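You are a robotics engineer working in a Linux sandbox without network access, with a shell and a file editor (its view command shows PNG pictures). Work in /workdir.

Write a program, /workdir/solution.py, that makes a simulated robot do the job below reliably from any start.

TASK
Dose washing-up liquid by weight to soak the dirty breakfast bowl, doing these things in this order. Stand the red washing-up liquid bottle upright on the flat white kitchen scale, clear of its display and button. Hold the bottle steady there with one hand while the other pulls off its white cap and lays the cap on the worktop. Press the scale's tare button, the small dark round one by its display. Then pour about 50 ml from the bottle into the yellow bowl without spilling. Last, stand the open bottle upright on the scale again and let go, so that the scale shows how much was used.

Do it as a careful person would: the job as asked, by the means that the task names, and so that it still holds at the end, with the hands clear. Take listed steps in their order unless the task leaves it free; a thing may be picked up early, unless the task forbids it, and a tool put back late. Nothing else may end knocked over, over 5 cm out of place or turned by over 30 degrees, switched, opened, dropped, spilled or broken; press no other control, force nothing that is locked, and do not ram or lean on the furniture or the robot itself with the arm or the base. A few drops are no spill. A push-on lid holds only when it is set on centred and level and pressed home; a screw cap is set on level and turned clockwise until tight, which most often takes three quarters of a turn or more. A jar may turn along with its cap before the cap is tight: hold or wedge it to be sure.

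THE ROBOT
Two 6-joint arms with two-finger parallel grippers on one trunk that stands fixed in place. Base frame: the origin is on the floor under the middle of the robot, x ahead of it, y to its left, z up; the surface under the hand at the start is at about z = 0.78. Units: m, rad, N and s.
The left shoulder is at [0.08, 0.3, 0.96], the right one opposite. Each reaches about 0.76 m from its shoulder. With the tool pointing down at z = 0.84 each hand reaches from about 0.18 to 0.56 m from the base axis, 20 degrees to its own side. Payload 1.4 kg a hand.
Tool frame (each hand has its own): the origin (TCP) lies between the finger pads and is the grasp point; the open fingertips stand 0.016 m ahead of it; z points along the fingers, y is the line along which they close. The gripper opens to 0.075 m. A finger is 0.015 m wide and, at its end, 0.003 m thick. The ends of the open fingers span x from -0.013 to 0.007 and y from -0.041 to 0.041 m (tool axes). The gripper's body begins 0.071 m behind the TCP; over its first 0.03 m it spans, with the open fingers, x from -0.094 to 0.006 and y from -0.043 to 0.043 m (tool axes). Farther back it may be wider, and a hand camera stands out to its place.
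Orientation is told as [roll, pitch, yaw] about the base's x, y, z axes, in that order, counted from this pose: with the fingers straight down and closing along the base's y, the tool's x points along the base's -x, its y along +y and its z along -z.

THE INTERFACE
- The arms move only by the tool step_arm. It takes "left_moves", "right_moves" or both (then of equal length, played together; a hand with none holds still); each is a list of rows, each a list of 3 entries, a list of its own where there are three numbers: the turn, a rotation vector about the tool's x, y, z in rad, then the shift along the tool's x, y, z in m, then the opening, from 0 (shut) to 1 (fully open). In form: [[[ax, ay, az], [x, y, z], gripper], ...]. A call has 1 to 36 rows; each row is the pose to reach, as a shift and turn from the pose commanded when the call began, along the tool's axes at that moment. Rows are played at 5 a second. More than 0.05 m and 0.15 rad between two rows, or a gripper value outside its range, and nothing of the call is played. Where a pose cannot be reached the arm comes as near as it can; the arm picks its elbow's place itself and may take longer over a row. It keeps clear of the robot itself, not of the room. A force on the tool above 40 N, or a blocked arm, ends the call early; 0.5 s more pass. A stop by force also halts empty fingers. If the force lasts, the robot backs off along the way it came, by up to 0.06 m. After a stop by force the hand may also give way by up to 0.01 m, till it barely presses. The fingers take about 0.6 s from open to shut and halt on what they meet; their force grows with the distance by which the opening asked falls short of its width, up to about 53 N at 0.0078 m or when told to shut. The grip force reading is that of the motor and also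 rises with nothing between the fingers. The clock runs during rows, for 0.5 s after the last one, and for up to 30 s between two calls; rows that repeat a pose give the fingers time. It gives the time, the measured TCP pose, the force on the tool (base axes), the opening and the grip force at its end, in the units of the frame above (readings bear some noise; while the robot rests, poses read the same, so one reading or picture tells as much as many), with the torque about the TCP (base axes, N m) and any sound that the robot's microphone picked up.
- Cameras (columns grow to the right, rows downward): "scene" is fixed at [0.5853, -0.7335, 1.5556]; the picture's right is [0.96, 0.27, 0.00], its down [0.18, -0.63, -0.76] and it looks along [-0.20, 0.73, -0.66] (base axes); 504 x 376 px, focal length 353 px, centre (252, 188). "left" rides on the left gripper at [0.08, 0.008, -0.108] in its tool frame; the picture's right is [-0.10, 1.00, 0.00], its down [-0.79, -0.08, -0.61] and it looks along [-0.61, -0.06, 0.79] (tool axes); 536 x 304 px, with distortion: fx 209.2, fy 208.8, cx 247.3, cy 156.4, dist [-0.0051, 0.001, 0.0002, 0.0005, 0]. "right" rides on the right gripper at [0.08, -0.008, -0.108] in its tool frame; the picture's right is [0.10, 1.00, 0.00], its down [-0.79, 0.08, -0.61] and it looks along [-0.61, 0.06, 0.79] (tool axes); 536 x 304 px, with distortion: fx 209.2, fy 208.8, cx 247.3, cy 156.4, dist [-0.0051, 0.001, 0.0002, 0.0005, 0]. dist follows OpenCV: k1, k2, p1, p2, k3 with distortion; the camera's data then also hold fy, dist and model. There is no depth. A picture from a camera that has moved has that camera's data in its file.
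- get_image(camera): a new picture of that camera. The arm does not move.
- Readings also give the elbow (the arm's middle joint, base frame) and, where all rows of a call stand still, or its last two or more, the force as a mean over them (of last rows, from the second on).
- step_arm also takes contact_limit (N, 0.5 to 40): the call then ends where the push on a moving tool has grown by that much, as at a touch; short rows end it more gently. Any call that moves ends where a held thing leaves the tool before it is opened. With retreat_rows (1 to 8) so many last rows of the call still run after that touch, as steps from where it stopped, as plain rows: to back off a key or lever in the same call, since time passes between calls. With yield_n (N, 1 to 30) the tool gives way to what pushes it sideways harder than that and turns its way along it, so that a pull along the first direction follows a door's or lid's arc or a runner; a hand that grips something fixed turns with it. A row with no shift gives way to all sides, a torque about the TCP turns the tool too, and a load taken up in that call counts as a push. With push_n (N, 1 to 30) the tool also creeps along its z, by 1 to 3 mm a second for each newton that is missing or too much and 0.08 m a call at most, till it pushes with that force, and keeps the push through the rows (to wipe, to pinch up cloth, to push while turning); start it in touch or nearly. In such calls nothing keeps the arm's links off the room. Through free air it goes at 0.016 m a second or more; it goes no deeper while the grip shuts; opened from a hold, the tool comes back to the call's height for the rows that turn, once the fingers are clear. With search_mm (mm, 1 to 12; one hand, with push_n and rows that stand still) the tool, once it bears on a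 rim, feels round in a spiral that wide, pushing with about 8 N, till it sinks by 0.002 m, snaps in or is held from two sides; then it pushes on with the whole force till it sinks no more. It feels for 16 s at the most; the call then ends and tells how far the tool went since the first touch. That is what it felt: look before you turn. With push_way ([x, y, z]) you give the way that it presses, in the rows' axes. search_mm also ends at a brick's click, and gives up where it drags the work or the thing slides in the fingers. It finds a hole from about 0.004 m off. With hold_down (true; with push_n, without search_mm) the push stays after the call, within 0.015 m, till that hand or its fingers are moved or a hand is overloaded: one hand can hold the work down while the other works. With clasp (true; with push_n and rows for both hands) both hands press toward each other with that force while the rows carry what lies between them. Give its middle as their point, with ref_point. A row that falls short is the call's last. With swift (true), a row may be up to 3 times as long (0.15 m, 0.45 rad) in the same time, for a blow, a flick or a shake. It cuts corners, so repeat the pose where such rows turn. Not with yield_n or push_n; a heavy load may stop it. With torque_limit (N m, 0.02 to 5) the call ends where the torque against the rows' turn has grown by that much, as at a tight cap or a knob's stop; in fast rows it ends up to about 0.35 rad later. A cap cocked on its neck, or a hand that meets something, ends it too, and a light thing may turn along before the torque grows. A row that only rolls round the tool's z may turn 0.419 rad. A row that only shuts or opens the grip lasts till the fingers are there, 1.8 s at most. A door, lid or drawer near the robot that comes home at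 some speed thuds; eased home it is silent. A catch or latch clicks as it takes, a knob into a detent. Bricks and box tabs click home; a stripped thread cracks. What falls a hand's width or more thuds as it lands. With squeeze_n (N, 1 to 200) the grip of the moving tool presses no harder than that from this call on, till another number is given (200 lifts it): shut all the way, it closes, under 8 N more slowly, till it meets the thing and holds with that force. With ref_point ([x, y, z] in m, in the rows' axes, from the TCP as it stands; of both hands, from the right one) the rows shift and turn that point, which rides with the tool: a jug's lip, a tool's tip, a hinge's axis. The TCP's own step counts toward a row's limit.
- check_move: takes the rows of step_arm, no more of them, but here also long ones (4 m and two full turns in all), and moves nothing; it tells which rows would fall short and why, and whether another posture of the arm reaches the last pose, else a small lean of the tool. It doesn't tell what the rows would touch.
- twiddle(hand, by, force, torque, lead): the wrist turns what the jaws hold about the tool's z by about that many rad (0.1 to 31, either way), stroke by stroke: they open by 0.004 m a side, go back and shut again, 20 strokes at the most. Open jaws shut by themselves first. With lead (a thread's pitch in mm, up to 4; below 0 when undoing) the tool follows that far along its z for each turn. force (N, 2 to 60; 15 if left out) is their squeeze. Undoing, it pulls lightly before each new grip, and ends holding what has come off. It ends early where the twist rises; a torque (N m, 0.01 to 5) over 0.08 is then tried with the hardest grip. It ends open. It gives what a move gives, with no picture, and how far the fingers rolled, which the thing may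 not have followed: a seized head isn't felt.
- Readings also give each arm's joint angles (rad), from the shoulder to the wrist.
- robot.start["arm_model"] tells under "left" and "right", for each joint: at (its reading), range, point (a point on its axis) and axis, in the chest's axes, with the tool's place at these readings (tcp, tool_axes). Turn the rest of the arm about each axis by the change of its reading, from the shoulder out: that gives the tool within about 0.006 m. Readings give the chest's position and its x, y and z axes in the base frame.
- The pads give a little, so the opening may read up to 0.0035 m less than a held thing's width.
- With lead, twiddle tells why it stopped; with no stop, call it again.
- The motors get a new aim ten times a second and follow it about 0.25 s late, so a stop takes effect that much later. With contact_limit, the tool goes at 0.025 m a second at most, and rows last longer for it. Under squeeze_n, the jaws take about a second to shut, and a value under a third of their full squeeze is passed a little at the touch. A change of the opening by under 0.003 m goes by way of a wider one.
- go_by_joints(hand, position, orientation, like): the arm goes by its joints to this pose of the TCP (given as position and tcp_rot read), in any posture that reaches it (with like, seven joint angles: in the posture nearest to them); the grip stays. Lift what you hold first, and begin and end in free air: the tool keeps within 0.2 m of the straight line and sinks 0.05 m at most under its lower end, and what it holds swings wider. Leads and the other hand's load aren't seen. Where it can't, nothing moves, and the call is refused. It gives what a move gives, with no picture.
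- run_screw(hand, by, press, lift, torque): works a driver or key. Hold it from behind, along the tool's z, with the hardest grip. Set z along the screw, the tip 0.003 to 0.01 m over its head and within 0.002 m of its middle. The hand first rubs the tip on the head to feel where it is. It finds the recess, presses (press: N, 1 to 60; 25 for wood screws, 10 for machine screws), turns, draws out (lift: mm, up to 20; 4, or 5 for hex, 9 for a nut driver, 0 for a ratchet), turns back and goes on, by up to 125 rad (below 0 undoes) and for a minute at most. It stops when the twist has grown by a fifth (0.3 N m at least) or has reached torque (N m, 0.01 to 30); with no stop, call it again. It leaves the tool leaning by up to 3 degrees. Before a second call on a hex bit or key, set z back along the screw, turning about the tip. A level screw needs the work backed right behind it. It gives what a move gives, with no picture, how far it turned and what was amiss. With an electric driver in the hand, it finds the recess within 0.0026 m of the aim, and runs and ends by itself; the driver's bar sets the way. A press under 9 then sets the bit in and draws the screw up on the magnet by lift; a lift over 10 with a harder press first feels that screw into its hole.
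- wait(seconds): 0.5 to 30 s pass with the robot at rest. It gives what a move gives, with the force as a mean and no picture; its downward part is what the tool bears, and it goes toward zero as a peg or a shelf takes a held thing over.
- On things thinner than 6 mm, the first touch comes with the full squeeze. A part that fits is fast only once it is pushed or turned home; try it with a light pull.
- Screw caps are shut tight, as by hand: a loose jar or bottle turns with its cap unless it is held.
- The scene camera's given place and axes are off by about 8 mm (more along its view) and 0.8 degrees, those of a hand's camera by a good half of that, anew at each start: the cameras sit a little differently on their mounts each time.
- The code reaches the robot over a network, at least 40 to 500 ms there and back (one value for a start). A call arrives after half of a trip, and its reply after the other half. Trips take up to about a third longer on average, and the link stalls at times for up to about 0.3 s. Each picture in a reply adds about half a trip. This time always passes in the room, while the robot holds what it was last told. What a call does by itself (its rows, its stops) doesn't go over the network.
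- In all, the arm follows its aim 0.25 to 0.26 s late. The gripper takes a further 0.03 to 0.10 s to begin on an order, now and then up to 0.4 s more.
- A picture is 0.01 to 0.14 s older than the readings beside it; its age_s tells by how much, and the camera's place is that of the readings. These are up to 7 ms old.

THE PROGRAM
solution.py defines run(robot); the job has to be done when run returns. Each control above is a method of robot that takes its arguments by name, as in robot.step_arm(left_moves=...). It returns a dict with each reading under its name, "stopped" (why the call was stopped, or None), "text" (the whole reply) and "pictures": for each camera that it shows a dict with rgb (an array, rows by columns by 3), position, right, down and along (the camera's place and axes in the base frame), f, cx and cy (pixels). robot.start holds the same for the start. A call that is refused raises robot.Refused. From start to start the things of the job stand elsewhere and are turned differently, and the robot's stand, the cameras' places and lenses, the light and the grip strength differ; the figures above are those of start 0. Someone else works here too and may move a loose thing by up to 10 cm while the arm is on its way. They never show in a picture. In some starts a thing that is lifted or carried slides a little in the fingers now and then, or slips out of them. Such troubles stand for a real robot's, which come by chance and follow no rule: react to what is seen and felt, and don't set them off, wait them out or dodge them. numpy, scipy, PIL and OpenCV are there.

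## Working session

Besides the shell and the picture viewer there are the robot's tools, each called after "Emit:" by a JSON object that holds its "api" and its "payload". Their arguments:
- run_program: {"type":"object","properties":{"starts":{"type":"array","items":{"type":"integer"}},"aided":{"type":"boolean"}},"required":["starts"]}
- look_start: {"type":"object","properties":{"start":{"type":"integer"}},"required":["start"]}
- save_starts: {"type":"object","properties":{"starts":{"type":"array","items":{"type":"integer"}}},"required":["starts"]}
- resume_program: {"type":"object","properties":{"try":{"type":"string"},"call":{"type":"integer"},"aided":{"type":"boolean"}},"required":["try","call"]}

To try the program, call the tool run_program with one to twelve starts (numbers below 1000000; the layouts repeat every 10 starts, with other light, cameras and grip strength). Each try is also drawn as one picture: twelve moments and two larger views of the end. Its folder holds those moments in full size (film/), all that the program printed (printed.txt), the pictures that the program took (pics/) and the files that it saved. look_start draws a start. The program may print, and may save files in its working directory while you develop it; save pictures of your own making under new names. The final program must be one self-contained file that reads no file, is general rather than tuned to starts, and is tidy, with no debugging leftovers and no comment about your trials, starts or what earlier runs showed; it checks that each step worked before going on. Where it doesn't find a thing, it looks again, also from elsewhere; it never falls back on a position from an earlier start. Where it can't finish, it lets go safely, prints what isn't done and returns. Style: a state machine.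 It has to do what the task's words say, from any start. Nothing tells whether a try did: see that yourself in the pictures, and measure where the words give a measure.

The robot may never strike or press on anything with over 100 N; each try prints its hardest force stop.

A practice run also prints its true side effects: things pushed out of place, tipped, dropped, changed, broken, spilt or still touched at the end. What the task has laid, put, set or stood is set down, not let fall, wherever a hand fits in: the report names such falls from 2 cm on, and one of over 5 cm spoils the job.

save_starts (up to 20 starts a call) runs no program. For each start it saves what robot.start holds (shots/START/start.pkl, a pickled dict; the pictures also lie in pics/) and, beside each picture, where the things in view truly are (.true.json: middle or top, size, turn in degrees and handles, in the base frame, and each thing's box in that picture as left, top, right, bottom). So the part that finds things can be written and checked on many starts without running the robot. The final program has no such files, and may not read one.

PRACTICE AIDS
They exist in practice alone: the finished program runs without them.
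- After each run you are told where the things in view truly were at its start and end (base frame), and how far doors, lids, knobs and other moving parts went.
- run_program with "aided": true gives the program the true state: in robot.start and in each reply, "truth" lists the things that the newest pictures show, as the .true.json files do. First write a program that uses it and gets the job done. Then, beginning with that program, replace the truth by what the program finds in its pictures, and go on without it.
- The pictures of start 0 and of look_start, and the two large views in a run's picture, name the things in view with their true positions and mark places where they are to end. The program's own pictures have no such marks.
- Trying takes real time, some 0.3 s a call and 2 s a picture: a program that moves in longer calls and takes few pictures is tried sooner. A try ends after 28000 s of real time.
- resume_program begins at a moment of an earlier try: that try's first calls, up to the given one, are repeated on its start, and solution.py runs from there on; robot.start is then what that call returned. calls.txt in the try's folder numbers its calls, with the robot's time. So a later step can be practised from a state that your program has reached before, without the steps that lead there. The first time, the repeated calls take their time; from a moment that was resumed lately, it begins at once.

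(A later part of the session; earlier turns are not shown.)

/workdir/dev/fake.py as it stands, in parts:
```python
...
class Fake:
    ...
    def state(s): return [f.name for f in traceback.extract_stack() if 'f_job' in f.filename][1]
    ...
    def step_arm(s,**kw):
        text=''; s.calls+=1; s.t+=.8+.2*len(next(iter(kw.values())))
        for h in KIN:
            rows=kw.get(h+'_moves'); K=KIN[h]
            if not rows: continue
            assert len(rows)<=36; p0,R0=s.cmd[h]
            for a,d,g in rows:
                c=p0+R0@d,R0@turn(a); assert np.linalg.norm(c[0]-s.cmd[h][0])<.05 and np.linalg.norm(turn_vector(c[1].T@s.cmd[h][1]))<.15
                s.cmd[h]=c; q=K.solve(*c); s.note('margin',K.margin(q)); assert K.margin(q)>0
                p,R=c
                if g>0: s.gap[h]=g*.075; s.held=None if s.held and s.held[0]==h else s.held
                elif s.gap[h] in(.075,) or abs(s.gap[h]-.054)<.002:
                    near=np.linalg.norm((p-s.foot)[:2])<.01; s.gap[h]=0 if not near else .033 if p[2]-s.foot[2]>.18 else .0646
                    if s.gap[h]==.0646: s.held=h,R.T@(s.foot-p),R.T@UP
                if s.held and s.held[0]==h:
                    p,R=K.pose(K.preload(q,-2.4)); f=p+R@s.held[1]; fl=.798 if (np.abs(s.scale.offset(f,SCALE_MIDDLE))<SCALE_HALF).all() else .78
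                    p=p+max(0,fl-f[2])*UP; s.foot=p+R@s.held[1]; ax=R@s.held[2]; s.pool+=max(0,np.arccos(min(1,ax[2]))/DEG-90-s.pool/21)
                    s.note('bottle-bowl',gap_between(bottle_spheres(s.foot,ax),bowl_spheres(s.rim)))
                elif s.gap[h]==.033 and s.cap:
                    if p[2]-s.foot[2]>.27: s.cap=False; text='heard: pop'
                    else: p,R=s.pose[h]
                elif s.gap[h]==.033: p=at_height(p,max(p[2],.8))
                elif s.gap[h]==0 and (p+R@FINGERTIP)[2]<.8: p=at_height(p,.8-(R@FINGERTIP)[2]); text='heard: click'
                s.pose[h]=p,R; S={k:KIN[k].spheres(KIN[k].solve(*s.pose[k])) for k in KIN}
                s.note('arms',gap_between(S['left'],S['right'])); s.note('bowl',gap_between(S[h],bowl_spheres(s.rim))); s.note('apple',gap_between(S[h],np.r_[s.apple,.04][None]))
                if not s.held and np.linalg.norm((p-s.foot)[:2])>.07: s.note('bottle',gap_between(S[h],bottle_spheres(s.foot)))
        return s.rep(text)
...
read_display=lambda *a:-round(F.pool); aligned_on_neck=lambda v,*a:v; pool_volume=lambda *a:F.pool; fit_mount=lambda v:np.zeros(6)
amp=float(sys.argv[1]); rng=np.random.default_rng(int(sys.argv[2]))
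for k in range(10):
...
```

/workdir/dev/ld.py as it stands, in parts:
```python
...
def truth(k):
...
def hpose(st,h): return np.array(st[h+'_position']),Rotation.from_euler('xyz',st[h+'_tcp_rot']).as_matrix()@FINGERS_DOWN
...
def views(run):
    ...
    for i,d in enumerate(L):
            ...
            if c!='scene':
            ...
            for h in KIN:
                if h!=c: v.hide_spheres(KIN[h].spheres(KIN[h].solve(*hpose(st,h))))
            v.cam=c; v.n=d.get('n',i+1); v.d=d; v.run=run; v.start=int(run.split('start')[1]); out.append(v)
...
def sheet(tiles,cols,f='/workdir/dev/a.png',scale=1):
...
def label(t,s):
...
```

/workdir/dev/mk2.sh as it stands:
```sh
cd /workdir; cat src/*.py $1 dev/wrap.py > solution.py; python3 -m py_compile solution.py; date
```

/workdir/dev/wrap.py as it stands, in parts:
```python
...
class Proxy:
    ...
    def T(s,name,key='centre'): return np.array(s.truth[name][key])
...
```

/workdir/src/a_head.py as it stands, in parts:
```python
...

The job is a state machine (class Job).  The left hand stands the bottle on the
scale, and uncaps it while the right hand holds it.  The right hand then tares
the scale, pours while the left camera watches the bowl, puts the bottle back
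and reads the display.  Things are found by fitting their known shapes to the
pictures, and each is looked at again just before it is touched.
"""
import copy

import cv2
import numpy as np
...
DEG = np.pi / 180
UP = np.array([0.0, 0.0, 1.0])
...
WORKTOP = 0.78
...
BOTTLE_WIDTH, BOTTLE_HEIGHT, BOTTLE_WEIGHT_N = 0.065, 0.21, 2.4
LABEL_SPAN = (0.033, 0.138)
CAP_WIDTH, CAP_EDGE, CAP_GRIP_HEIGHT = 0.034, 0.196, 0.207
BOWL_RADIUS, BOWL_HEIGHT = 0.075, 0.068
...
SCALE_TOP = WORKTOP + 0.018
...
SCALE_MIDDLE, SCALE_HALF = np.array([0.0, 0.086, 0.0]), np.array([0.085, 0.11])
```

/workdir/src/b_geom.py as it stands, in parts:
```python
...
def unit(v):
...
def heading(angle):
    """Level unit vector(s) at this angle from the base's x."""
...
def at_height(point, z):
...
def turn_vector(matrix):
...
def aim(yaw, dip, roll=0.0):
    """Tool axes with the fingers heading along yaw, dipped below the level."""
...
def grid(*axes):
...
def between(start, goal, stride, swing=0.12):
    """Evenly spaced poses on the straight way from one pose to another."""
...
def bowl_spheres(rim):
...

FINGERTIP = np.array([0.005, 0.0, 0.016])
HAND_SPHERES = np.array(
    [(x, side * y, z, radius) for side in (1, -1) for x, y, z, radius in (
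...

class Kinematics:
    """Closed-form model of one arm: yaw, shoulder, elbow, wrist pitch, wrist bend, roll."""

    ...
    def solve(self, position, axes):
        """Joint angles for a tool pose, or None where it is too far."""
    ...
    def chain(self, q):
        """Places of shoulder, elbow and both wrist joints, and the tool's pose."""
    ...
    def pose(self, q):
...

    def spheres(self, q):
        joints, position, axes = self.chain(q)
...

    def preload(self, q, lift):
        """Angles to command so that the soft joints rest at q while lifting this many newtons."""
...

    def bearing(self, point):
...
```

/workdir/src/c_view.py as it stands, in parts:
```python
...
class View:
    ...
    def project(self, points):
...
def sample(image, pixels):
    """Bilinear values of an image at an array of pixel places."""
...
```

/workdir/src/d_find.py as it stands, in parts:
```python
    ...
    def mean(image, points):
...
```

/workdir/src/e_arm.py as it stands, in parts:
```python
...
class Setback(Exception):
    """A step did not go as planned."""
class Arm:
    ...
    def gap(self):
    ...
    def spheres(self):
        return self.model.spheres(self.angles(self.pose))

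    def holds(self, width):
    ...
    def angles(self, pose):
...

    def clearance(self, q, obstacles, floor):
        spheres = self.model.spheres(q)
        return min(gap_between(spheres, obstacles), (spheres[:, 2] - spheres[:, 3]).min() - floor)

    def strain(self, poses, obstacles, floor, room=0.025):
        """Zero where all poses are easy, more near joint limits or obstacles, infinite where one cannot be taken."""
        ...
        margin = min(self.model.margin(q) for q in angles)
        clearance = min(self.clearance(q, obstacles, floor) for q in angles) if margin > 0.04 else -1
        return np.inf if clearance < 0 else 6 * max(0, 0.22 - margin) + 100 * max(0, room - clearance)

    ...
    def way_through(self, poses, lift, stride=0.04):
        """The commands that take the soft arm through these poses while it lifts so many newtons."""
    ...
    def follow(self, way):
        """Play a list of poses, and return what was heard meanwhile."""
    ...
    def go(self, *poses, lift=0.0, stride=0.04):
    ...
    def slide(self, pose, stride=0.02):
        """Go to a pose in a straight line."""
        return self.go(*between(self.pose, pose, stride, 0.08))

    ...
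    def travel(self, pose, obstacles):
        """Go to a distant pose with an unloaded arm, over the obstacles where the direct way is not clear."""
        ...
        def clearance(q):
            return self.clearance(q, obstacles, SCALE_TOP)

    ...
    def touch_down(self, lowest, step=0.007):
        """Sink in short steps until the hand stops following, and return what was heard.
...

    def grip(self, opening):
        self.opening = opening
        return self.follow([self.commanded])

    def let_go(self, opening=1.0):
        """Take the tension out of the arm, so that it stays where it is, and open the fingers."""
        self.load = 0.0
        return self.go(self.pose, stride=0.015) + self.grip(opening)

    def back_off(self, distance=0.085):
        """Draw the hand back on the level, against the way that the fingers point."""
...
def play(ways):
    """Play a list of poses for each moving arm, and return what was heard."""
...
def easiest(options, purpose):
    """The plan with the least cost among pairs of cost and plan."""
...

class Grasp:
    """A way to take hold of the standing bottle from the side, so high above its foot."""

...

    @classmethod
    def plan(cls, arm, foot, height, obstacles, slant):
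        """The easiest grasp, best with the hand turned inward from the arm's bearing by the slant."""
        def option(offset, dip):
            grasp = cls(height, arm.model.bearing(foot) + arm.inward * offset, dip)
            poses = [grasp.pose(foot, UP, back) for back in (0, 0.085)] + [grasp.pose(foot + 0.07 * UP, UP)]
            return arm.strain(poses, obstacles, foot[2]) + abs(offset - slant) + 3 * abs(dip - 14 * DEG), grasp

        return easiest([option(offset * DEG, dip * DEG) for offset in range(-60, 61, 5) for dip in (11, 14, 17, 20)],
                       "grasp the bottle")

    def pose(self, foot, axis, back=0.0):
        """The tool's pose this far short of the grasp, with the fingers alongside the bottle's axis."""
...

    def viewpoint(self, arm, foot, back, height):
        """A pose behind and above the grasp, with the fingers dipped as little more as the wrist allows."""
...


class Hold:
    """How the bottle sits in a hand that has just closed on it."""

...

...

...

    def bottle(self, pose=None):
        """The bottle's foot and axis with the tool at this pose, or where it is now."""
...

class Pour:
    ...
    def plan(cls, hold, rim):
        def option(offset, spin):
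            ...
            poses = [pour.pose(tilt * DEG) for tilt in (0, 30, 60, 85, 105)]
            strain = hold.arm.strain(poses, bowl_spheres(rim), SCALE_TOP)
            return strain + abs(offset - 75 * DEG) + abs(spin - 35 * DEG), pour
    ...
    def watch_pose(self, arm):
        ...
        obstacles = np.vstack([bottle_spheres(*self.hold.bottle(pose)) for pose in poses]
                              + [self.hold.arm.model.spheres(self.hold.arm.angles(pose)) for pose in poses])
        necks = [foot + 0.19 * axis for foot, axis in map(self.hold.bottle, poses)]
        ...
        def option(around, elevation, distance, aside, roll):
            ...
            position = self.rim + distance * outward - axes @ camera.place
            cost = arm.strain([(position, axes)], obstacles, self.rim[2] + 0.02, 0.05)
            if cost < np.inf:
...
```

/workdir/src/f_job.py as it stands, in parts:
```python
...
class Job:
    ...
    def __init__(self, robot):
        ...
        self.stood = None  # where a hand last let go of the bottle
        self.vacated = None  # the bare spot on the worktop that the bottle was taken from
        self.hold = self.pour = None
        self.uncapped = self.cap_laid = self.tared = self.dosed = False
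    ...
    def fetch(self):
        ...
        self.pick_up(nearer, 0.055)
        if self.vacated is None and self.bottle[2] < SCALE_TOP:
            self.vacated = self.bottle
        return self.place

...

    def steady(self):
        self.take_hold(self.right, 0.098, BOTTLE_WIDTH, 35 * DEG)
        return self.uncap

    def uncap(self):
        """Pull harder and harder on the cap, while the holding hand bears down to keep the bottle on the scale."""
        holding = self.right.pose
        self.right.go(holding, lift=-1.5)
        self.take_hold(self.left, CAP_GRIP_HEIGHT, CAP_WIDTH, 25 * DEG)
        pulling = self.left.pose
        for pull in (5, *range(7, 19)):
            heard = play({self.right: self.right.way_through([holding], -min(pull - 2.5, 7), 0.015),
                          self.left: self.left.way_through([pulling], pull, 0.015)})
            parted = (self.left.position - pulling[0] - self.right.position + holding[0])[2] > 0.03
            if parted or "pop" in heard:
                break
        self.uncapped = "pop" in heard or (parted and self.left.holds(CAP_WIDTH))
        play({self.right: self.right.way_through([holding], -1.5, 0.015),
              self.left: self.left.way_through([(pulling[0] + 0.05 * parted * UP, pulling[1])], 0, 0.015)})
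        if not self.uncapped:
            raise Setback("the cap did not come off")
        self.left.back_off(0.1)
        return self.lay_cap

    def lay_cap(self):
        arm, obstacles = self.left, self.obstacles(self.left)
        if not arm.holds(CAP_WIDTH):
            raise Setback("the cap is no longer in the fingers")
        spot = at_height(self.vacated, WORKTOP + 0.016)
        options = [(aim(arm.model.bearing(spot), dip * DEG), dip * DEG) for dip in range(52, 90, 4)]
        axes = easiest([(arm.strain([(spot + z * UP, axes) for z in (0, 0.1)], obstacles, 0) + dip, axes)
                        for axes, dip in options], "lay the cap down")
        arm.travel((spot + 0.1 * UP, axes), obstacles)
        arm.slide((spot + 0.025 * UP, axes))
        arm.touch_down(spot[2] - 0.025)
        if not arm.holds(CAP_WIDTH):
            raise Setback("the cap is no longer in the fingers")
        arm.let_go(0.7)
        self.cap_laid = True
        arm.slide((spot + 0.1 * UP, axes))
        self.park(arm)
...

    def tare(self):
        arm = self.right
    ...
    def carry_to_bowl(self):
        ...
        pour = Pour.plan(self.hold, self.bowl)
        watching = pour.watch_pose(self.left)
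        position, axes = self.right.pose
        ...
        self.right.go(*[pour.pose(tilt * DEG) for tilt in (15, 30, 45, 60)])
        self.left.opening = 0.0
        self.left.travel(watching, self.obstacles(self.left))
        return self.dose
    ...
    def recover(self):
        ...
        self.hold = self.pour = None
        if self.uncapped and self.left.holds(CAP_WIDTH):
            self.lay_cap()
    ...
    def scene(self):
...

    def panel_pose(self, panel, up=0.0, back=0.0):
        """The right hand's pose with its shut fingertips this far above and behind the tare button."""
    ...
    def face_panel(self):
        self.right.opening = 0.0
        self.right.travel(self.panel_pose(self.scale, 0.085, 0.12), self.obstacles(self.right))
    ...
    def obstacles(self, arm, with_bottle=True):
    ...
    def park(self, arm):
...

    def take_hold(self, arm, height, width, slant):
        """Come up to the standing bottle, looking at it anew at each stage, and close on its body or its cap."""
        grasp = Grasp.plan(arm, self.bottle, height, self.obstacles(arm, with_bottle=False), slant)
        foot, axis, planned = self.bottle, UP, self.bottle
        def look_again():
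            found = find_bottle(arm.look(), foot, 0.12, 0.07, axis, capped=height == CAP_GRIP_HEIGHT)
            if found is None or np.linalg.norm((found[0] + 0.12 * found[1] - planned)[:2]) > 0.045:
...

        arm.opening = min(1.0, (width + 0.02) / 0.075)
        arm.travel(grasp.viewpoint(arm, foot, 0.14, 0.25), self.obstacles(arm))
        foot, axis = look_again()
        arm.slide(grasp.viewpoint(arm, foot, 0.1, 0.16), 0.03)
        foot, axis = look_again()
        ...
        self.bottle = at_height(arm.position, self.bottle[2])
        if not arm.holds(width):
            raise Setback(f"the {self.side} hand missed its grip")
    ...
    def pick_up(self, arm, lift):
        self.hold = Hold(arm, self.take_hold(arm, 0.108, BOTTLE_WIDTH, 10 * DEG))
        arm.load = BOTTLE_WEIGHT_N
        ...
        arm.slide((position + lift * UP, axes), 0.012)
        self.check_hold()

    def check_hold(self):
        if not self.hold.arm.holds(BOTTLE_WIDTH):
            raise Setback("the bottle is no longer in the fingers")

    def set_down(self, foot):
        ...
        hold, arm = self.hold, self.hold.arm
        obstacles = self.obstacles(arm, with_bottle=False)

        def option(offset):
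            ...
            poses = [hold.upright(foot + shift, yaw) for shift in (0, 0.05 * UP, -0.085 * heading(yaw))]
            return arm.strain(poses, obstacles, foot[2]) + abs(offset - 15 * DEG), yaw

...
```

```bash
cd /workdir && cat > dev/t21.py <<'E'
exec(open('/workdir/dev/ld.py').read())
V={v.n:v for r in ('005_start14','007_start14') for v in views(r)}; tiles=[]
for n,h in ((59,'left'),(35,'left'),(60,'left'),(112,'right')):
    v=V[n]; p,R=hpose(v.d['state'],h); k=4; img=label(cv2.resize((v.rgb/255)**.5*255,None,fx=k,fy=k,interpolation=cv2.INTER_CUBIC),'')
    S=KIN[h].spheres(KIN[h].solve(p,R))
    for s in S[:15]:
        c=v.project(s[:3])*k; cv2.circle(img,(int(c[0]),int(c[1])),int(k*v.focal[0]*s[3]/((s[:3]-v.place)@v.axes[:,2])),(0,255,0),1)
    c=(v.project(p-.07*R[:,2]-.03*R[:,0])*k).astype(int); tiles.append(img[max(0,c[1]-280):c[1]+280,max(0,c[0]-400):c[0]+400])
sheet(tiles,2)
E
python3 dev/t21.py
```

```text
(no output)
```

View /workdir/dev/a.png

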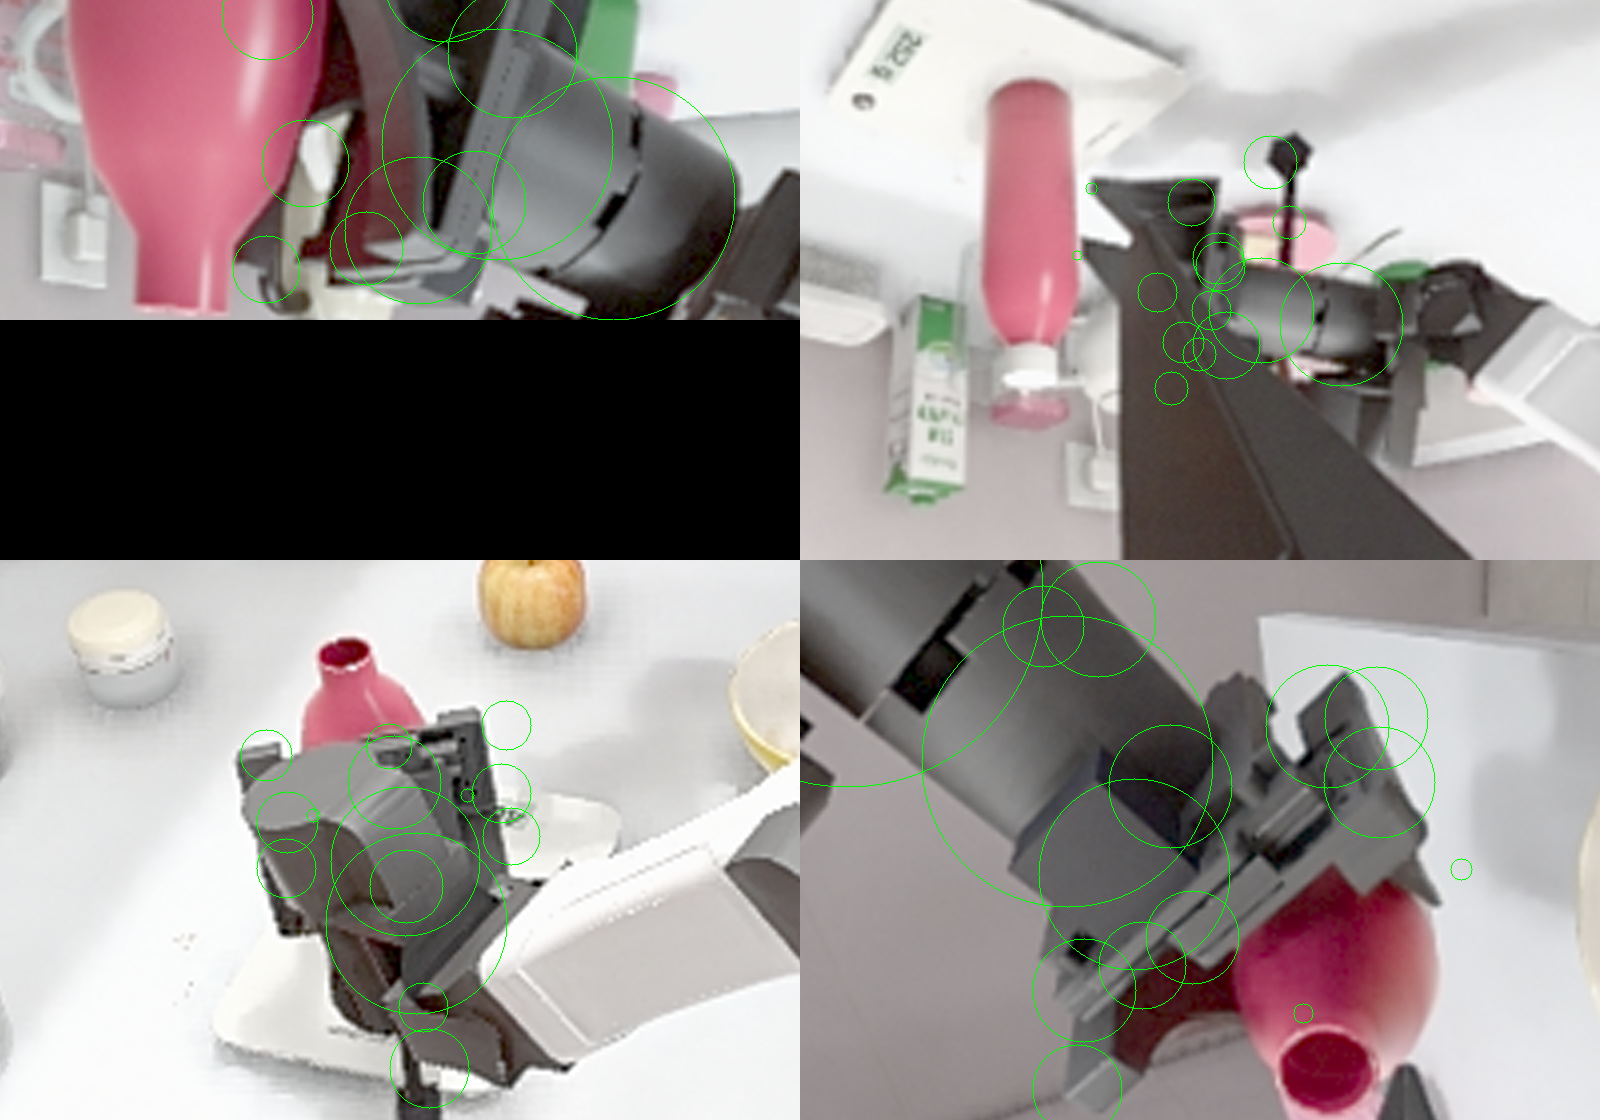

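```bash
cd /workdir && python3 - <<'E'
s=open('src/b_geom.py').read()
a=s.index('HAND_SPHERES = '); b=s.index('class Kinematics')
s=s[:a]+'''FINGER_SPHERES = np.array([(0, 0.002, 0.012, 0.004), (-0.008, 0.006, -0.02, 0.011), (-0.01, 0.014, -0.05, 0.015),
                           (-0.047, 0.013, -0.058, 0.016), (-0.083, 0.015, -0.066, 0.012)])
HAND_SPHERES = np.array([(-0.06, 0.032, -0.082, 0.013), (-0.06, -0.032, -0.082, 0.013), (-0.01, 0, -0.08, 0.018),
                         (-0.085, 0, -0.074, 0.011), (-0.075, 0, -0.09, 0.022), (-0.044, 0, -0.11, 0.035),
                         (-0.044, 0, -0.16, 0.04), (0.08, 0, -0.11, 0.02), (0.03, 0, -0.125, 0.012)])


'''+s[b:]
a=s.index('    def spheres(self, q)'); b=s.index('    def preload')
s=s[:a]+'''    def spheres(self, q, gap):
        """The arm and its hand, with the fingers this far apart, as spheres."""
        joints, position, axes = self.chain(q)
        finger = FINGER_SPHERES + [0, gap / 2, 0, 0]
        hand = np.vstack([finger, finger * [1, -1, 1, 1], HAND_SPHERES])
        limbs = [a + (b - a) * t for a, b in (joints[:2], joints[1:3]) for t in (0.25, 0.5, 0.75, 1)]
        motor = joints[3] + 0.07 * np.cross(unit(joints[3] - joints[2]), heading(q[0] + np.pi / 2))
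        return np.vstack([np.c_[position + hand[:, :3] @ axes.T, hand[:, 3]], np.c_[limbs + [motor], np.full(9, 0.042)]])

'''+s[b:]
s=s.replace("FINGERTIP = ","FULL_GAP = 0.075\nFINGERTIP = ")
open('src/b_geom.py','w').write(s)

s=open('src/e_arm.py').read()
s=s.replace("return self.model.spheres(self.angles(self.pose))","return self.model.spheres(self.angles(self.pose), self.gap)")
s=s.replace("spheres = self.model.spheres(q)\n","spheres = self.model.spheres(q, self.gap)\n")
s=s.replace("[self.hold.arm.model.spheres(self.hold.arm.angles(pose)) for pose in poses]","[arm.other.model.spheres(arm.other.angles(pose), BOTTLE_WIDTH) for pose in poses]")
s=s.replace('''        """Go to a pose in a straight line."""
        return self.go(*between(self.pose, pose, stride, 0.08))''','''        """Go to a pose in a straight line, as far as that lies within reach."""
        *line, _ = between(self.pose, pose, stride, 0.08)
        return self.go(*[step for step in line if self.model.solve(*step) is not None], pose)''')
s=s.replace('''    def grip(self, opening):
        self.opening = opening
        return self.follow([self.commanded])
''','''    def grip(self, opening):
        if opening != self.opening:
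            self.opening = opening
            self.follow([self.commanded])
''')
s=s.replace("        return self.go(self.pose, stride=0.015) + self.grip(opening)","        self.go(self.pose, stride=0.015)\n        self.grip(opening)")
a=s.index('    @classmethod\n    def plan(cls, arm, foot'); b=s.index('    def pose(self, foot, axis, back')
s=s[:a]+'''    @classmethod
    def plan(cls, arm, foot, style, obstacles):
        """The grasp that comes nearest to a style without straining the arm."""
        def option(slant, dip):
            grasp = cls(style.height, arm.model.bearing(foot) + arm.inward * slant, dip)
            poses = [grasp.pose(foot, UP, back) for back in (0, 0.04, 0.085)] + [grasp.pose(foot + 0.07 * UP, UP)]
            return arm.strain(poses, obstacles, foot[2]) + abs(slant - style.slant) + 3 * abs(dip - style.dip), grasp

        return easiest([option(slant * DEG, style.dip + extra * DEG)
                        for slant in range(-60, 61, 5) for extra in (-6, -3, 0, 3, 6)], "grasp the bottle")

'''+s[b:]
s=s.replace('''class Grasp:
''','''# Where on the bottle a hand closes, how wide it is there, how far the hand best turns inward and dips.
Style = namedtuple("Style", "height width slant dip")
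CARRYING = Style(0.108, BOTTLE_WIDTH, 10 * DEG, 14 * DEG)
STEADYING = Style(0.088, BOTTLE_WIDTH, 45 * DEG, 14 * DEG)
UNCAPPING = Style(0.207, CAP_WIDTH, 35 * DEG, 22 * DEG)


class Grasp:
''')
open('src/e_arm.py','w').write(s)

s=open('src/a_head.py').read()
s=s.replace("import copy\n","import copy\nfrom collections import namedtuple\n").replace("CAP_WIDTH, CAP_EDGE, CAP_GRIP_HEIGHT = 0.034, 0.196, 0.207","CAP_WIDTH, CAP_EDGE = 0.034, 0.196")
open('src/a_head.py','w').write(s)

s=open('src/f_job.py').read()
s=s.replace("self.take_hold(self.right, 0.098, BOTTLE_WIDTH, 35 * DEG)","self.take_hold(self.right, STEADYING)")
s=s.replace("self.take_hold(self.left, CAP_GRIP_HEIGHT, CAP_WIDTH, 25 * DEG)","self.take_hold(self.left, UNCAPPING)")
s=s.replace("self.take_hold(arm, 0.108, BOTTLE_WIDTH, 10 * DEG)","self.take_hold(arm, CARRYING)")
s=s.replace("def take_hold(self, arm, height, width, slant):","def take_hold(self, arm, style):")
s=s.replace("        grasp = Grasp.plan(arm, self.bottle, height, self.obstacles(arm, with_bottle=False), slant)","        arm.grip(min(1.0, (style.width + 0.02) / FULL_GAP))\n        grasp = Grasp.plan(arm, self.bottle, style, self.obstacles(arm, with_bottle=False))")
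s=s.replace("        arm.opening = min(1.0, (width + 0.02) / 0.075)\n","")
s=s.replace("capped=height == CAP_GRIP_HEIGHT","capped=style is UNCAPPING").replace("arm.holds(width)","arm.holds(style.width)")
s=s.replace("        self.left.opening = 0.0\n","").replace("        watching = pour.watch_pose","        self.left.grip(0.0)\n        watching = pour.watch_pose").replace("self.right.opening = 0.0","self.right.grip(0.0)")
open('src/f_job.py','w').write(s)

s=open('dev/ld.py').read()
s=s.replace("KIN[h].solve(*hpose(st,h))))","KIN[h].solve(*hpose(st,h)),st[h+'_finger_gap']))")
open('dev/ld.py','w').write(s)
s=open('dev/fake.py').read()
s=s.replace("KIN[k].solve(*s.pose[k]))","KIN[k].solve(*s.pose[k]),s.gap[k])").replace("                if s.held and s.held[0]==h:\n","                if s.held and s.held[0]==h and s.state() in('uncap','release','steady'): p,R=s.pose[h]\n                elif s.held and s.held[0]==h:\n")
s=s.replace("amp=float","_gp=Grasp.plan.__func__\ndef gp(c,arm,foot,st,o):\n    g=_gp(c,arm,foot,st,o); print(f'{arm.side[0]}{g.yaw/DEG:.0f}/{g.dip/DEG:.0f}',end=' '); return g\nGrasp.plan=classmethod(gp)\namp=float")
open('dev/fake.py','w').write(s)
E
python3 dev/fake.py 0 0
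```

```text
-- 0 [0.498 0.271] [ 0.514 -0.326]
   l-24/14 r61/17 l-64/19 r38/14 Done: the scale shows that 51 g were used.
   223 111 43 3 margin=0.055@prepare arms=0.006@uncap bowl=0.031@release apple=0.067@tare bottle=0.03@place bottle-bowl=0.029@dose
-- 1 [0.398 0.266] [ 0.335 -0.252]
   l-41/14 r75/17 l-79/22 r37/14 Done: the scale shows that 50 g were used.
   225 114 43 3 margin=0.052@prepare arms=0.017@uncap bowl=0.031@lift apple=0.066@tare bottle=0.015@prepare bottle-bowl=0.028@dose
-- 2 [0.436 0.319] [ 0.487 -0.276]
   l-32/14 r62/17 l-78/22 r44/14 Done: the scale shows that 51 g were used.
   225 113 43 3 margin=0.052@prepare arms=0.011@uncap bowl=0.029@release apple=0.063@tare bottle=0.033@place bottle-bowl=0.028@dose
-- 3 [0.45  0.284] [ 0.424 -0.259]
   l-32/14 r94/17 Setback in steady: a pose is out of the right arm's reach | r94/17 Setback in steady: a pose is out of the right arm's reach | Not done: pull off the cap; lay the cap on the worktop; tare the scale; pour 50 ml; weigh the open bottle, with the ha
   39 22 17 2 margin=0.054@prepare arms=0.24@place bowl=0.038@prepare apple=0.137@prepare bottle=0.029@prepare bottle-bowl=0.192@place
-- 4 [0.476 0.284] [ 0.436 -0.183]
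   l-27/14 r75/17 Setback in steady: a pose is out of the right arm's reach | r75/17 Setback in steady: a pose is out of the right arm's reach | Not done: pull off the cap; lay the cap on the worktop; tare the scale; pour 50 ml; weigh the open bottle, with the ha
   39 22 17 2 margin=0.051@prepare arms=0.242@place bowl=0.041@prepare apple=0.203@prepare bottle=0.034@fetch bottle-bowl=0.169@place
-- 5 [0.485 0.211] [ 0.54  -0.287]
   l-32/14 r51/17 l-34/22 r38/14 Done: the scale shows that 51 g were used.
   221 111 43 3 margin=0.063@prepare arms=0.001@uncap bowl=0.016@lift apple=0.067@tare bottle=0.03@place bottle-bowl=0.029@dose
-- 6 [0.471 0.287] [ 0.448 -0.214]
   l-27/14 r44/17 l-40/22 r47/14 Done: the scale shows that 51 g were used.
   217 111 43 3 margin=0.06@prepare arms=0.001@uncap bowl=0.001@lift apple=0.061@tare bottle=0.031@place bottle-bowl=0.028@dose
-- 7 [0.403 0.222] [ 0.482 -0.293]
   l-48/14 r77/17 l-78/22 r44/14 Done: the scale shows that 51 g were used.
   224 113 43 3 margin=0.051@prepare arms=0.017@uncap bowl=0.023@tare apple=0.063@tare bottle=0.034@fetch bottle-bowl=0.029@dose
-- 8 [0.444 0.301] [ 0.436 -0.174]
   l-30/14 r86/17 Setback in steady: a pose is out of the right arm's reach | r86/17 Setback in steady: a pose is out of the right arm's reach | Not done: pull off the cap; lay the cap on the worktop; tare the scale; pour 50 ml; weigh the open bottle, with the ha
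   41 22 17 2 margin=0.055@prepare arms=0.248@place bowl=0.044@prepare apple=0.167@prepare bottle=0.034@fetch bottle-bowl=0.173@place
-- 9 [0.558 0.229] [ 0.488 -0.33 ]
   l-18/14 r71/17 l-64/19 r38/14 Done: the scale shows that 51 g were used.
   222 111 43 3 margin=0.051@prepare arms=0.01@uncap bowl=0.03@tare apple=0.067@tare bottle=0.034@fetch bottle-bowl=0.029@dose
```

```bash
cd /workdir && python3 - <<'E'
s=open('src/e_arm.py').read()
s=s.replace('''    def clearance(self, q, obstacles, floor):
        spheres = self.model.spheres(q, self.gap)''','''    def clearance(self, q, gap, obstacles, floor):
        spheres = self.model.spheres(q, gap)''')
s=s.replace("def strain(self, poses, obstacles, floor, room=0.025):","def strain(self, poses, gap, obstacles, floor, room=0.025):")
s=s.replace("min(self.clearance(q, obstacles, floor) for q in angles)","min(self.clearance(q, gap, obstacles, floor) for q in angles)")
s=s.replace("return self.clearance(q, obstacles, SCALE_TOP)","return self.clearance(q, self.gap, obstacles, SCALE_TOP)")
s=s.replace("            return arm.strain(poses, obstacles, foot[2]) + abs(slant - style.slant) + 3 * abs(dip - style.dip), grasp","            strain = arm.strain(poses, style.gap, obstacles, foot[2] - 0.01)\n            return strain + abs(slant - style.slant) + 3 * abs(dip - style.dip), grasp")
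s=s.replace("hold.arm.strain(poses, bowl_spheres(rim), SCALE_TOP)","hold.arm.strain(poses, BOTTLE_WIDTH, bowl_spheres(rim), SCALE_TOP)")
s=s.replace("arm.strain([(position, axes)], obstacles, self.rim[2] + 0.02, 0.05)","arm.strain([(position, axes)], 0, obstacles, self.rim[2] + 0.02, 0.05)")
a=s.index('# Where on the bottle a hand closes'); b=s.index('class Grasp:')
s=s[:a]+'''# How high a hand takes the bottle, how wide that is there, the open fingers' gap, and their best turn inward and dip.
Style = namedtuple("Style", "height width gap slant dip")
CARRYING = Style(0.108, BOTTLE_WIDTH, FULL_GAP, 10 * DEG, 14 * DEG)
STEADYING = Style(0.088, BOTTLE_WIDTH, FULL_GAP, 45 * DEG, 14 * DEG)
UNCAPPING = Style(0.207, CAP_WIDTH, 0.054, 35 * DEG, 22 * DEG)


'''+s[b:]
a=s.index('    def viewpoint(self'); b=s.index('class Hold:')
s=s[:a]+'''    def viewpoint(self, arm, foot, back, height, obstacles):
        """A pose behind and above the grasp, from which the camera takes in the bottle."""
        def option(swerve, extra):
            yaw, dip = self.yaw + swerve, self.dip + 2 * max(0, height - 0.13) + extra
            pose = foot + max(height, self.height) * UP - back * heading(yaw), aim(yaw, dip)
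            return arm.strain([pose], FULL_GAP, obstacles, foot[2]) + 2 * abs(swerve) + 2 * abs(extra), pose

        return easiest([option(swerve * DEG, extra * DEG) for swerve in range(-30, 31, 5) for extra in range(-10, 31, 5)],
                       "look at the bottle")


'''+s[b:]
open('src/e_arm.py','w').write(s)

s=open('src/f_job.py').read()
a=s.index('    def steady(self)'); b=s.index('    def tare(self)')
s=s[:a]+'''    def steady(self):
        self.take_hold(self.left, STEADYING)
        return self.uncap

    def uncap(self):
        """Pull harder and harder on the cap, while the holding hand bears down to keep the bottle on the scale."""
        holding = self.left.pose
        self.left.go(holding, lift=-1.5)
        self.take_hold(self.right, UNCAPPING)
        pulling = self.right.pose
        for pull in (5, *range(7, 19)):
            heard = play({self.left: self.left.way_through([holding], -min(pull - 2.5, 7), 0.015),
                          self.right: self.right.way_through([pulling], pull, 0.015)})
            parted = (self.right.position - pulling[0] - self.left.position + holding[0])[2] > 0.03
            if parted or "pop" in heard:
                break
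        self.uncapped = "pop" in heard or (parted and self.right.holds(CAP_WIDTH))
        play({self.left: self.left.way_through([holding], -1.5, 0.015),
              self.right: self.right.way_through([(pulling[0] + 0.05 * parted * UP, pulling[1])], 0, 0.015)})
        if not self.uncapped:
            raise Setback("the cap did not come off")
        self.right.back_off(0.1)
        return self.lay_cap

    def lay_cap(self):
        arm = self.right
        self.check_grip(arm, CAP_WIDTH, "cap")
        spot, axes = self.place_for_cap()
        arm.travel((spot + 0.1 * UP, axes), self.obstacles(arm))
        arm.slide((spot + 0.025 * UP, axes))
        arm.touch_down(spot[2] - 0.025)
        self.check_grip(arm, CAP_WIDTH, "cap")
        arm.let_go(0.7)
        self.cap_laid = True
        arm.slide((spot + 0.1 * UP, axes))
        return self.release

    def release(self):
        self.left.let_go()
        self.stood = self.bottle
        self.left.back_off()
        self.park(self.left)
        return self.tare

'''+s[b:]
s=s.replace('''        if self.vacated is None and self.bottle[2] < SCALE_TOP:
            self.vacated = self.bottle
''','').replace("        self.vacated = None  # the bare spot on the worktop that the bottle was taken from\n","")
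s=s.replace("if self.uncapped and self.left.holds(CAP_WIDTH):","if self.uncapped and self.right.holds(CAP_WIDTH):")
s=s.replace('''    def panel_pose(self''','''    def place_for_cap(self):
        """The right hand's pose for laying the cap on a bare spot near the scale, on the robot's side of it."""
        arm, obstacles, view = self.right, self.obstacles(self.right), self.scene()
        patch = grid(*[np.arange(-0.03, 0.031, 0.005)] * 2, [-0.016]).reshape(-1, 3)

        def option(angle, dip):
            outward = heading(angle) @ self.scale.axes
            beside = SCALE_MIDDLE + outward / (np.abs(outward[:2]) / (SCALE_HALF + 0.07)).max()
            spot = at_height(self.scale.at(beside), WORKTOP + 0.016)
            axes = aim(arm.model.bearing(spot), dip)
            colour = np.log(sample(view.rgb, view.project(spot + patch)) + 20)
            clutter = np.ptp(colour, axis=1).mean() + 0.2 * colour.std()
            strain = arm.strain([(spot + z * UP, axes) for z in (0, 0.1)], UNCAPPING.gap, obstacles, 0, 0.04)
            return strain + dip + 2 * clutter + abs(angle - np.pi), (spot, axes)

        return easiest([option(angle * DEG, dip * DEG) for angle in range(110, 251, 10) for dip in range(52, 90, 6)],
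                       "lay the cap down")

    def panel_pose(self''')
s=s.replace("        arm.grip(min(1.0, (style.width + 0.02) / FULL_GAP))\n        grasp = Grasp.plan(arm, self.bottle, style, self.obstacles(arm, with_bottle=False))","        obstacles = self.obstacles(arm, with_bottle=False)\n        grasp = Grasp.plan(arm, self.bottle, style, obstacles)")
s=s.replace("        arm.travel(grasp.viewpoint(arm, foot, 0.14, 0.25), self.obstacles(arm))\n","        arm.travel(grasp.viewpoint(arm, foot, 0.14, 0.25, obstacles), self.obstacles(arm))\n        arm.grip(style.gap / FULL_GAP)\n")
s=s.replace("grasp.viewpoint(arm, foot, 0.1, 0.16)","grasp.viewpoint(arm, foot, 0.1, 0.16, obstacles)")
s=s.replace('''    def check_hold(self):
        if not self.hold.arm.holds(BOTTLE_WIDTH):
            raise Setback("the bottle is no longer in the fingers")
''','''    @staticmethod
    def check_grip(arm, width=BOTTLE_WIDTH, thing="bottle"):
        if not arm.holds(width):
            raise Setback(f"the {thing} is no longer in the fingers")
''').replace("self.check_hold()","self.check_grip(arm)")
s=s.replace("return arm.strain(poses, obstacles, foot[2]) + abs(offset - 15 * DEG), yaw","return arm.strain(poses, FULL_GAP, obstacles, foot[2]) + abs(offset - 15 * DEG), yaw")
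open('src/f_job.py','w').write(s)
s=open('src/a_head.py').read()
s=s.replace("""The left hand stands the bottle on the
scale, and uncaps it while the right hand holds it.  The right hand then tares
the scale, pours while the left camera watches the bowl, puts the bottle back
and reads the display.""","""The left hand stands the bottle on the
scale and holds it there.  The right hand pulls off the cap, tares the scale,
pours while the left camera watches the bowl, puts the bottle back and reads
the display.""")
open('src/a_head.py','w').write(s)
E
python3 dev/fake.py 0 0 & python3 dev/fake.py 0.1 1 > /tmp/f1; wait; cat /tmp/f1
```

```text
-- 0 [0.498 0.271] [ 0.514 -0.326]
   l-24/14 l-74/14 r63/22 r38/14 Done: the scale shows that 51 g were used.
   223 111 44 4 margin=0.055@prepare arms=0.015@uncap bowl=0.035@dose apple=0.067@tare bottle=0.03@place bottle-bowl=0.029@dose
-- 1 [0.398 0.266] [ 0.335 -0.252]
   l-41/14 l-79/14 r72/22 r37/14 Done: the scale shows that 50 g were used.
   223 113 44 4 margin=0.052@prepare arms=0.022@uncap bowl=0.031@lay_cap apple=0.066@tare bottle=0.015@prepare bottle-bowl=0.028@dose
-- 2 [0.436 0.319] [ 0.487 -0.276]
   l-32/14 l-72/14 r74/22 r44/14 Done: the scale shows that 51 g were used.
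   222 111 44 4 margin=0.052@prepare arms=0.019@uncap bowl=0.036@dose apple=0.063@tare bottle=0.033@place bottle-bowl=0.028@dose
-- 3 [0.45  0.284] [ 0.424 -0.259]
   l-32/14 l-75/14 r76/22 r46/14 Done: the scale shows that 51 g were used.
   220 112 44 4 margin=0.054@prepare arms=0.022@uncap bowl=0.035@place apple=0.061@tare bottle=0.029@prepare bottle-bowl=0.028@dose
-- 4 [0.476 0.284] [ 0.436 -0.183]
   l-27/14 l-70/14 r66/16 r31/14 Done: the scale shows that 52 g were used.
   220 111 44 4 margin=0.051@prepare arms=0.015@uncap bowl=0.018@lay_cap apple=0.064@tare bottle=0.033@place bottle-bowl=0.027@dose
-- 5 [0.485 0.211] [ 0.54  -0.287]
   l-32/14 l-74/14 r63/22 r38/14 Done: the scale shows that 51 g were used.
   221 111 44 4 margin=0.063@prepare arms=0.015@uncap bowl=0.036@dose apple=0.067@tare bottle=0.03@place bottle-bowl=0.029@dose
-- 6 [0.471 0.287] [ 0.448 -0.214]
   l-27/14 l-75/14 r77/22 r47/14 Done: the scale shows that 51 g were used.
   219 112 44 4 margin=0.06@prepare arms=0.022@uncap bowl=0.025@tare apple=0.061@tare bottle=0.031@place bottle-bowl=0.028@dose
-- 7 [0.403 0.222] [ 0.482 -0.293]
   l-48/14 l-72/14 r74/22 r44/14 Done: the scale shows that 51 g were used.
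   222 111 44 4 margin=0.051@prepare arms=0.019@uncap bowl=0.036@dose apple=0.063@tare bottle=0.034@fetch bottle-bowl=0.029@dose
-- 8 [0.444 0.301] [ 0.436 -0.174]
   l-30/14 l-68/14 r72/19 r42/14 Done: the scale shows that 50 g were used.
   221 111 44 4 margin=0.055@prepare arms=0.017@uncap bowl=0.032@lift apple=0.059@tare bottle=0.034@fetch bottle-bowl=0.028@dose
-- 9 [0.558 0.229] [ 0.488 -0.33 ]
   l-18/14 l-74/14 r63/22 r38/14 Done: the scale shows that 51 g were used.
   221 111 44 3 margin=0.051@prepare arms=0.015@uncap bowl=0.035@dose apple=0.067@tare bottle=0.034@fetch bottle-bowl=0.029@dose
-- 0 [0.4076 0.2283] [ 0.5673 -0.2414]
   l-47/14 l-74/14 r62/22 r37/14 Done: the scale shows that 51 g were used.
   221 111 44 4 margin=0.055@prepare arms=0.015@uncap bowl=0.004@tare apple=0.067@tare bottle=-0.002@prepare bottle-bowl=0.028@dose
-- 1 [0.4917 0.301 ] [ 0.4233 -0.299 ]
   l-20/14 l-79/14 r73/22 r43/14 Done: the scale shows that 51 g were used.
   222 112 44 4 margin=0.052@prepare arms=0.022@uncap bowl=0.033@prepare apple=0.066@tare bottle=0.029@place bottle-bowl=0.029@dose
-- 2 [0.3599 0.2542] [ 0.5403 -0.3606]
   l-49/14 l-72/14 r73/22 r43/14 Done: the scale shows that 51 g were used.
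   226 111 44 4 margin=0.052@prepare arms=0.019@uncap bowl=0.035@dose apple=0.063@tare bottle=0.034@fetch bottle-bowl=0.028@dose
-- 3 [0.3689 0.2255] [ 0.3568 -0.185 ]
   l-54/14 l-75/14 r76/22 r31/14 Done: the scale shows that 48 g were used.
   214 111 43 4 margin=0.054@prepare arms=0.022@uncap bowl=0.011@lay_cap apple=0.061@tare bottle=-0.008@prepare bottle-bowl=0.027@dose
-- 4 [0.5482 0.2148] [ 0.4506 -0.0841]
   l-20/14 l-70/14 r67/16 r2/14 Done: the scale shows that 51 g were used.
   213 110 43 4 margin=0.051@prepare arms=0.016@uncap bowl=0.014@tare apple=0.042@lay_cap bottle=0.032@lift bottle-bowl=0.027@dose
-- 5 [0.4588 0.3075] [ 0.4432 -0.3122]
   l-29/14 l-74/14 r62/22 r37/14 Done: the scale shows that 51 g were used.
   222 111 44 4 margin=0.063@prepare arms=0.015@uncap bowl=0.032@prepare apple=0.067@tare bottle=0.031@place bottle-bowl=0.029@dose
-- 6 [0.5545 0.342 ] [ 0.3682 -0.2743]
   l-5/14 l-75/14 r77/22 r47/14 Done: the scale shows that 51 g were used.
   221 112 44 4 margin=0.06@prepare arms=0.022@uncap bowl=0.036@dose apple=0.061@tare bottle=0.032@place bottle-bowl=0.029@dose
-- 7 [0.3671 0.3153] [ 0.5252 -0.2028]
   l-37/14 l-72/14 r73/22 r43/14 Done: the scale shows that 51 g were used.
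   221 111 44 4 margin=0.051@prepare arms=0.019@uncap bowl=0.005@tare apple=0.063@tare bottle=0.027@prepare bottle-bowl=0.028@dose
-- 8 [0.5315 0.3495] [ 0.4019 -0.268 ]
   l-4/14 l-68/14 r73/19 r48/14 Done: the scale shows that 51 g were used.
   222 111 44 4 margin=0.055@prepare arms=0.017@uncap bowl=0.033@prepare apple=0.059@tare bottle=0.034@fetch bottle-bowl=0.028@dose
-- 9 [0.6243 0.1541] [ 0.4471 -0.4213]
   l-24/14 l-74/14 r63/22 r38/14 Done: the scale shows that 51 g were used.
   224 111 44 3 margin=0.051@prepare arms=0.015@uncap bowl=0.036@dose apple=0.067@tare bottle=0.034@fetch bottle-bowl=0.028@dose
```

```bash
cd /workdir && cat > dev/trace.py <<'E'

# ---- dev tracing
import functools
_tf=open('trace.txt','w',buffering=1)
def _f(a,n=3,k=1): return ' '.join(f'{x*k:.{n}f}' for x in np.ravel(a))
def TR(*a): print(f"#{P.n-1} t={P.state.get('time_s',0):.0f}",*a,file=_tf)
def _tb():
    o=P.truth.get('washing-up liquid bottle'); c=P.truth.get('washing-up liquid cap')
    return '' if not o else f"| B {_f(o['centre'])} {o['tilt']}d z{o['foot_top_z'][0]}"+(f" C {_f(c['centre'])} {c['tilt']}d" if c and _state[0] in('uncap','lay_cap','recover') else '')
_state=['']
def _wrap_state(n):
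    f=getattr(Job,n)
    @functools.wraps(f)
    def g(self):
        _state[0]=n; TR('==',n.upper(),_tb()); r=f(self)
        if n=='survey':
            TR('  bottle',_f(self.bottle),'bowl',_f(self.bowl),'pan',_f(self.scale.at(PAN)),'yaw',round(turn_vector(self.scale.axes)[2]/DEG), *(('true bowl',_f(P.T('breakfast bowl')),'scale',_f(P.T('kitchen scale'))) if 'kitchen scale' in P.truth and 'breakfast bowl' in P.truth else ()))
        return r
    setattr(Job,n,g)
for _n in 'prepare survey fetch place steady uncap lay_cap release tare lift carry_to_bowl dose put_back weigh clear recover pick_up_cap stand_up'.split():
    if hasattr(Job,_n): _wrap_state(_n)
def _wrap(n,fmt):
    f=globals()[n]
    def g(*a,**k):
        t=time.process_time(); r=f(*a,**k); TR(' ',n,'None' if r is None else fmt(r,*a),_q(n),f'({time.process_time()-t:.1f}s)'); return r
    globals()[n]=g
def _q(n):
    q=getattr(globals()[{'find_bottle':'fit_bottle'}.get(n,n)],'q' if n!='find_scale' else 'score',None)
    return '' if q is None else 'q '+_f(np.hstack(list(q)) if isinstance(q,(tuple,list)) else q,4).replace('.0000','')
_wrap('find_bottle',lambda r,*a:_f(r[0]+.105*r[1])+' lean '+_f(r[1][:2]/DEG,1)); _wrap('find_bowl',lambda r,*a:_f(r))
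for _n in('find_scale','fit_panel'): _wrap(_n,lambda r,*a:_f(r.at(BUTTON))+' rot '+_f(turn_vector(r.axes)/DEG,0))
_wrap('read_display',lambda r,*a:r); _wrap('pool_volume',lambda r,*a:round(r,1)); _wrap('aligned_on_neck',lambda r,*a:''); _wrap('fit_mount',lambda r,*a:_f(r,1,1e3))
_play=play
def play(ways,**kw):
    try: r=_play(ways,**kw); return r
    except Exception as e: r='EXC '+str(e); raise
    finally:
        extra=[l for l in P.log[-1].get('text','').splitlines() if not l.startswith(('left_','right_','chest','time','heard')) and 'allow' not in l]
        for a,w in ways.items(): TR(f'   {a.side[0]} {len(w)}r',_f(a.position),'cmd',_f(a.commanded[0]-a.position,0,1e3),f'gap {a.gap*1e3:.1f}',_tb(),r,*extra)
_dip=Job.dip
def _d(self): TR('  DIP',round(self.tilt/DEG,2)); _dip(self)
Job.dip=_d
_Setback_init=Setback.__init__
def _si(self,*a): _Setback_init(self,*a); TR('SETBACK',*a)
Setback.__init__=_si
E
sh dev/mk2.sh dev/trace.py
```

```text
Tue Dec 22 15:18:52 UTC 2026
```

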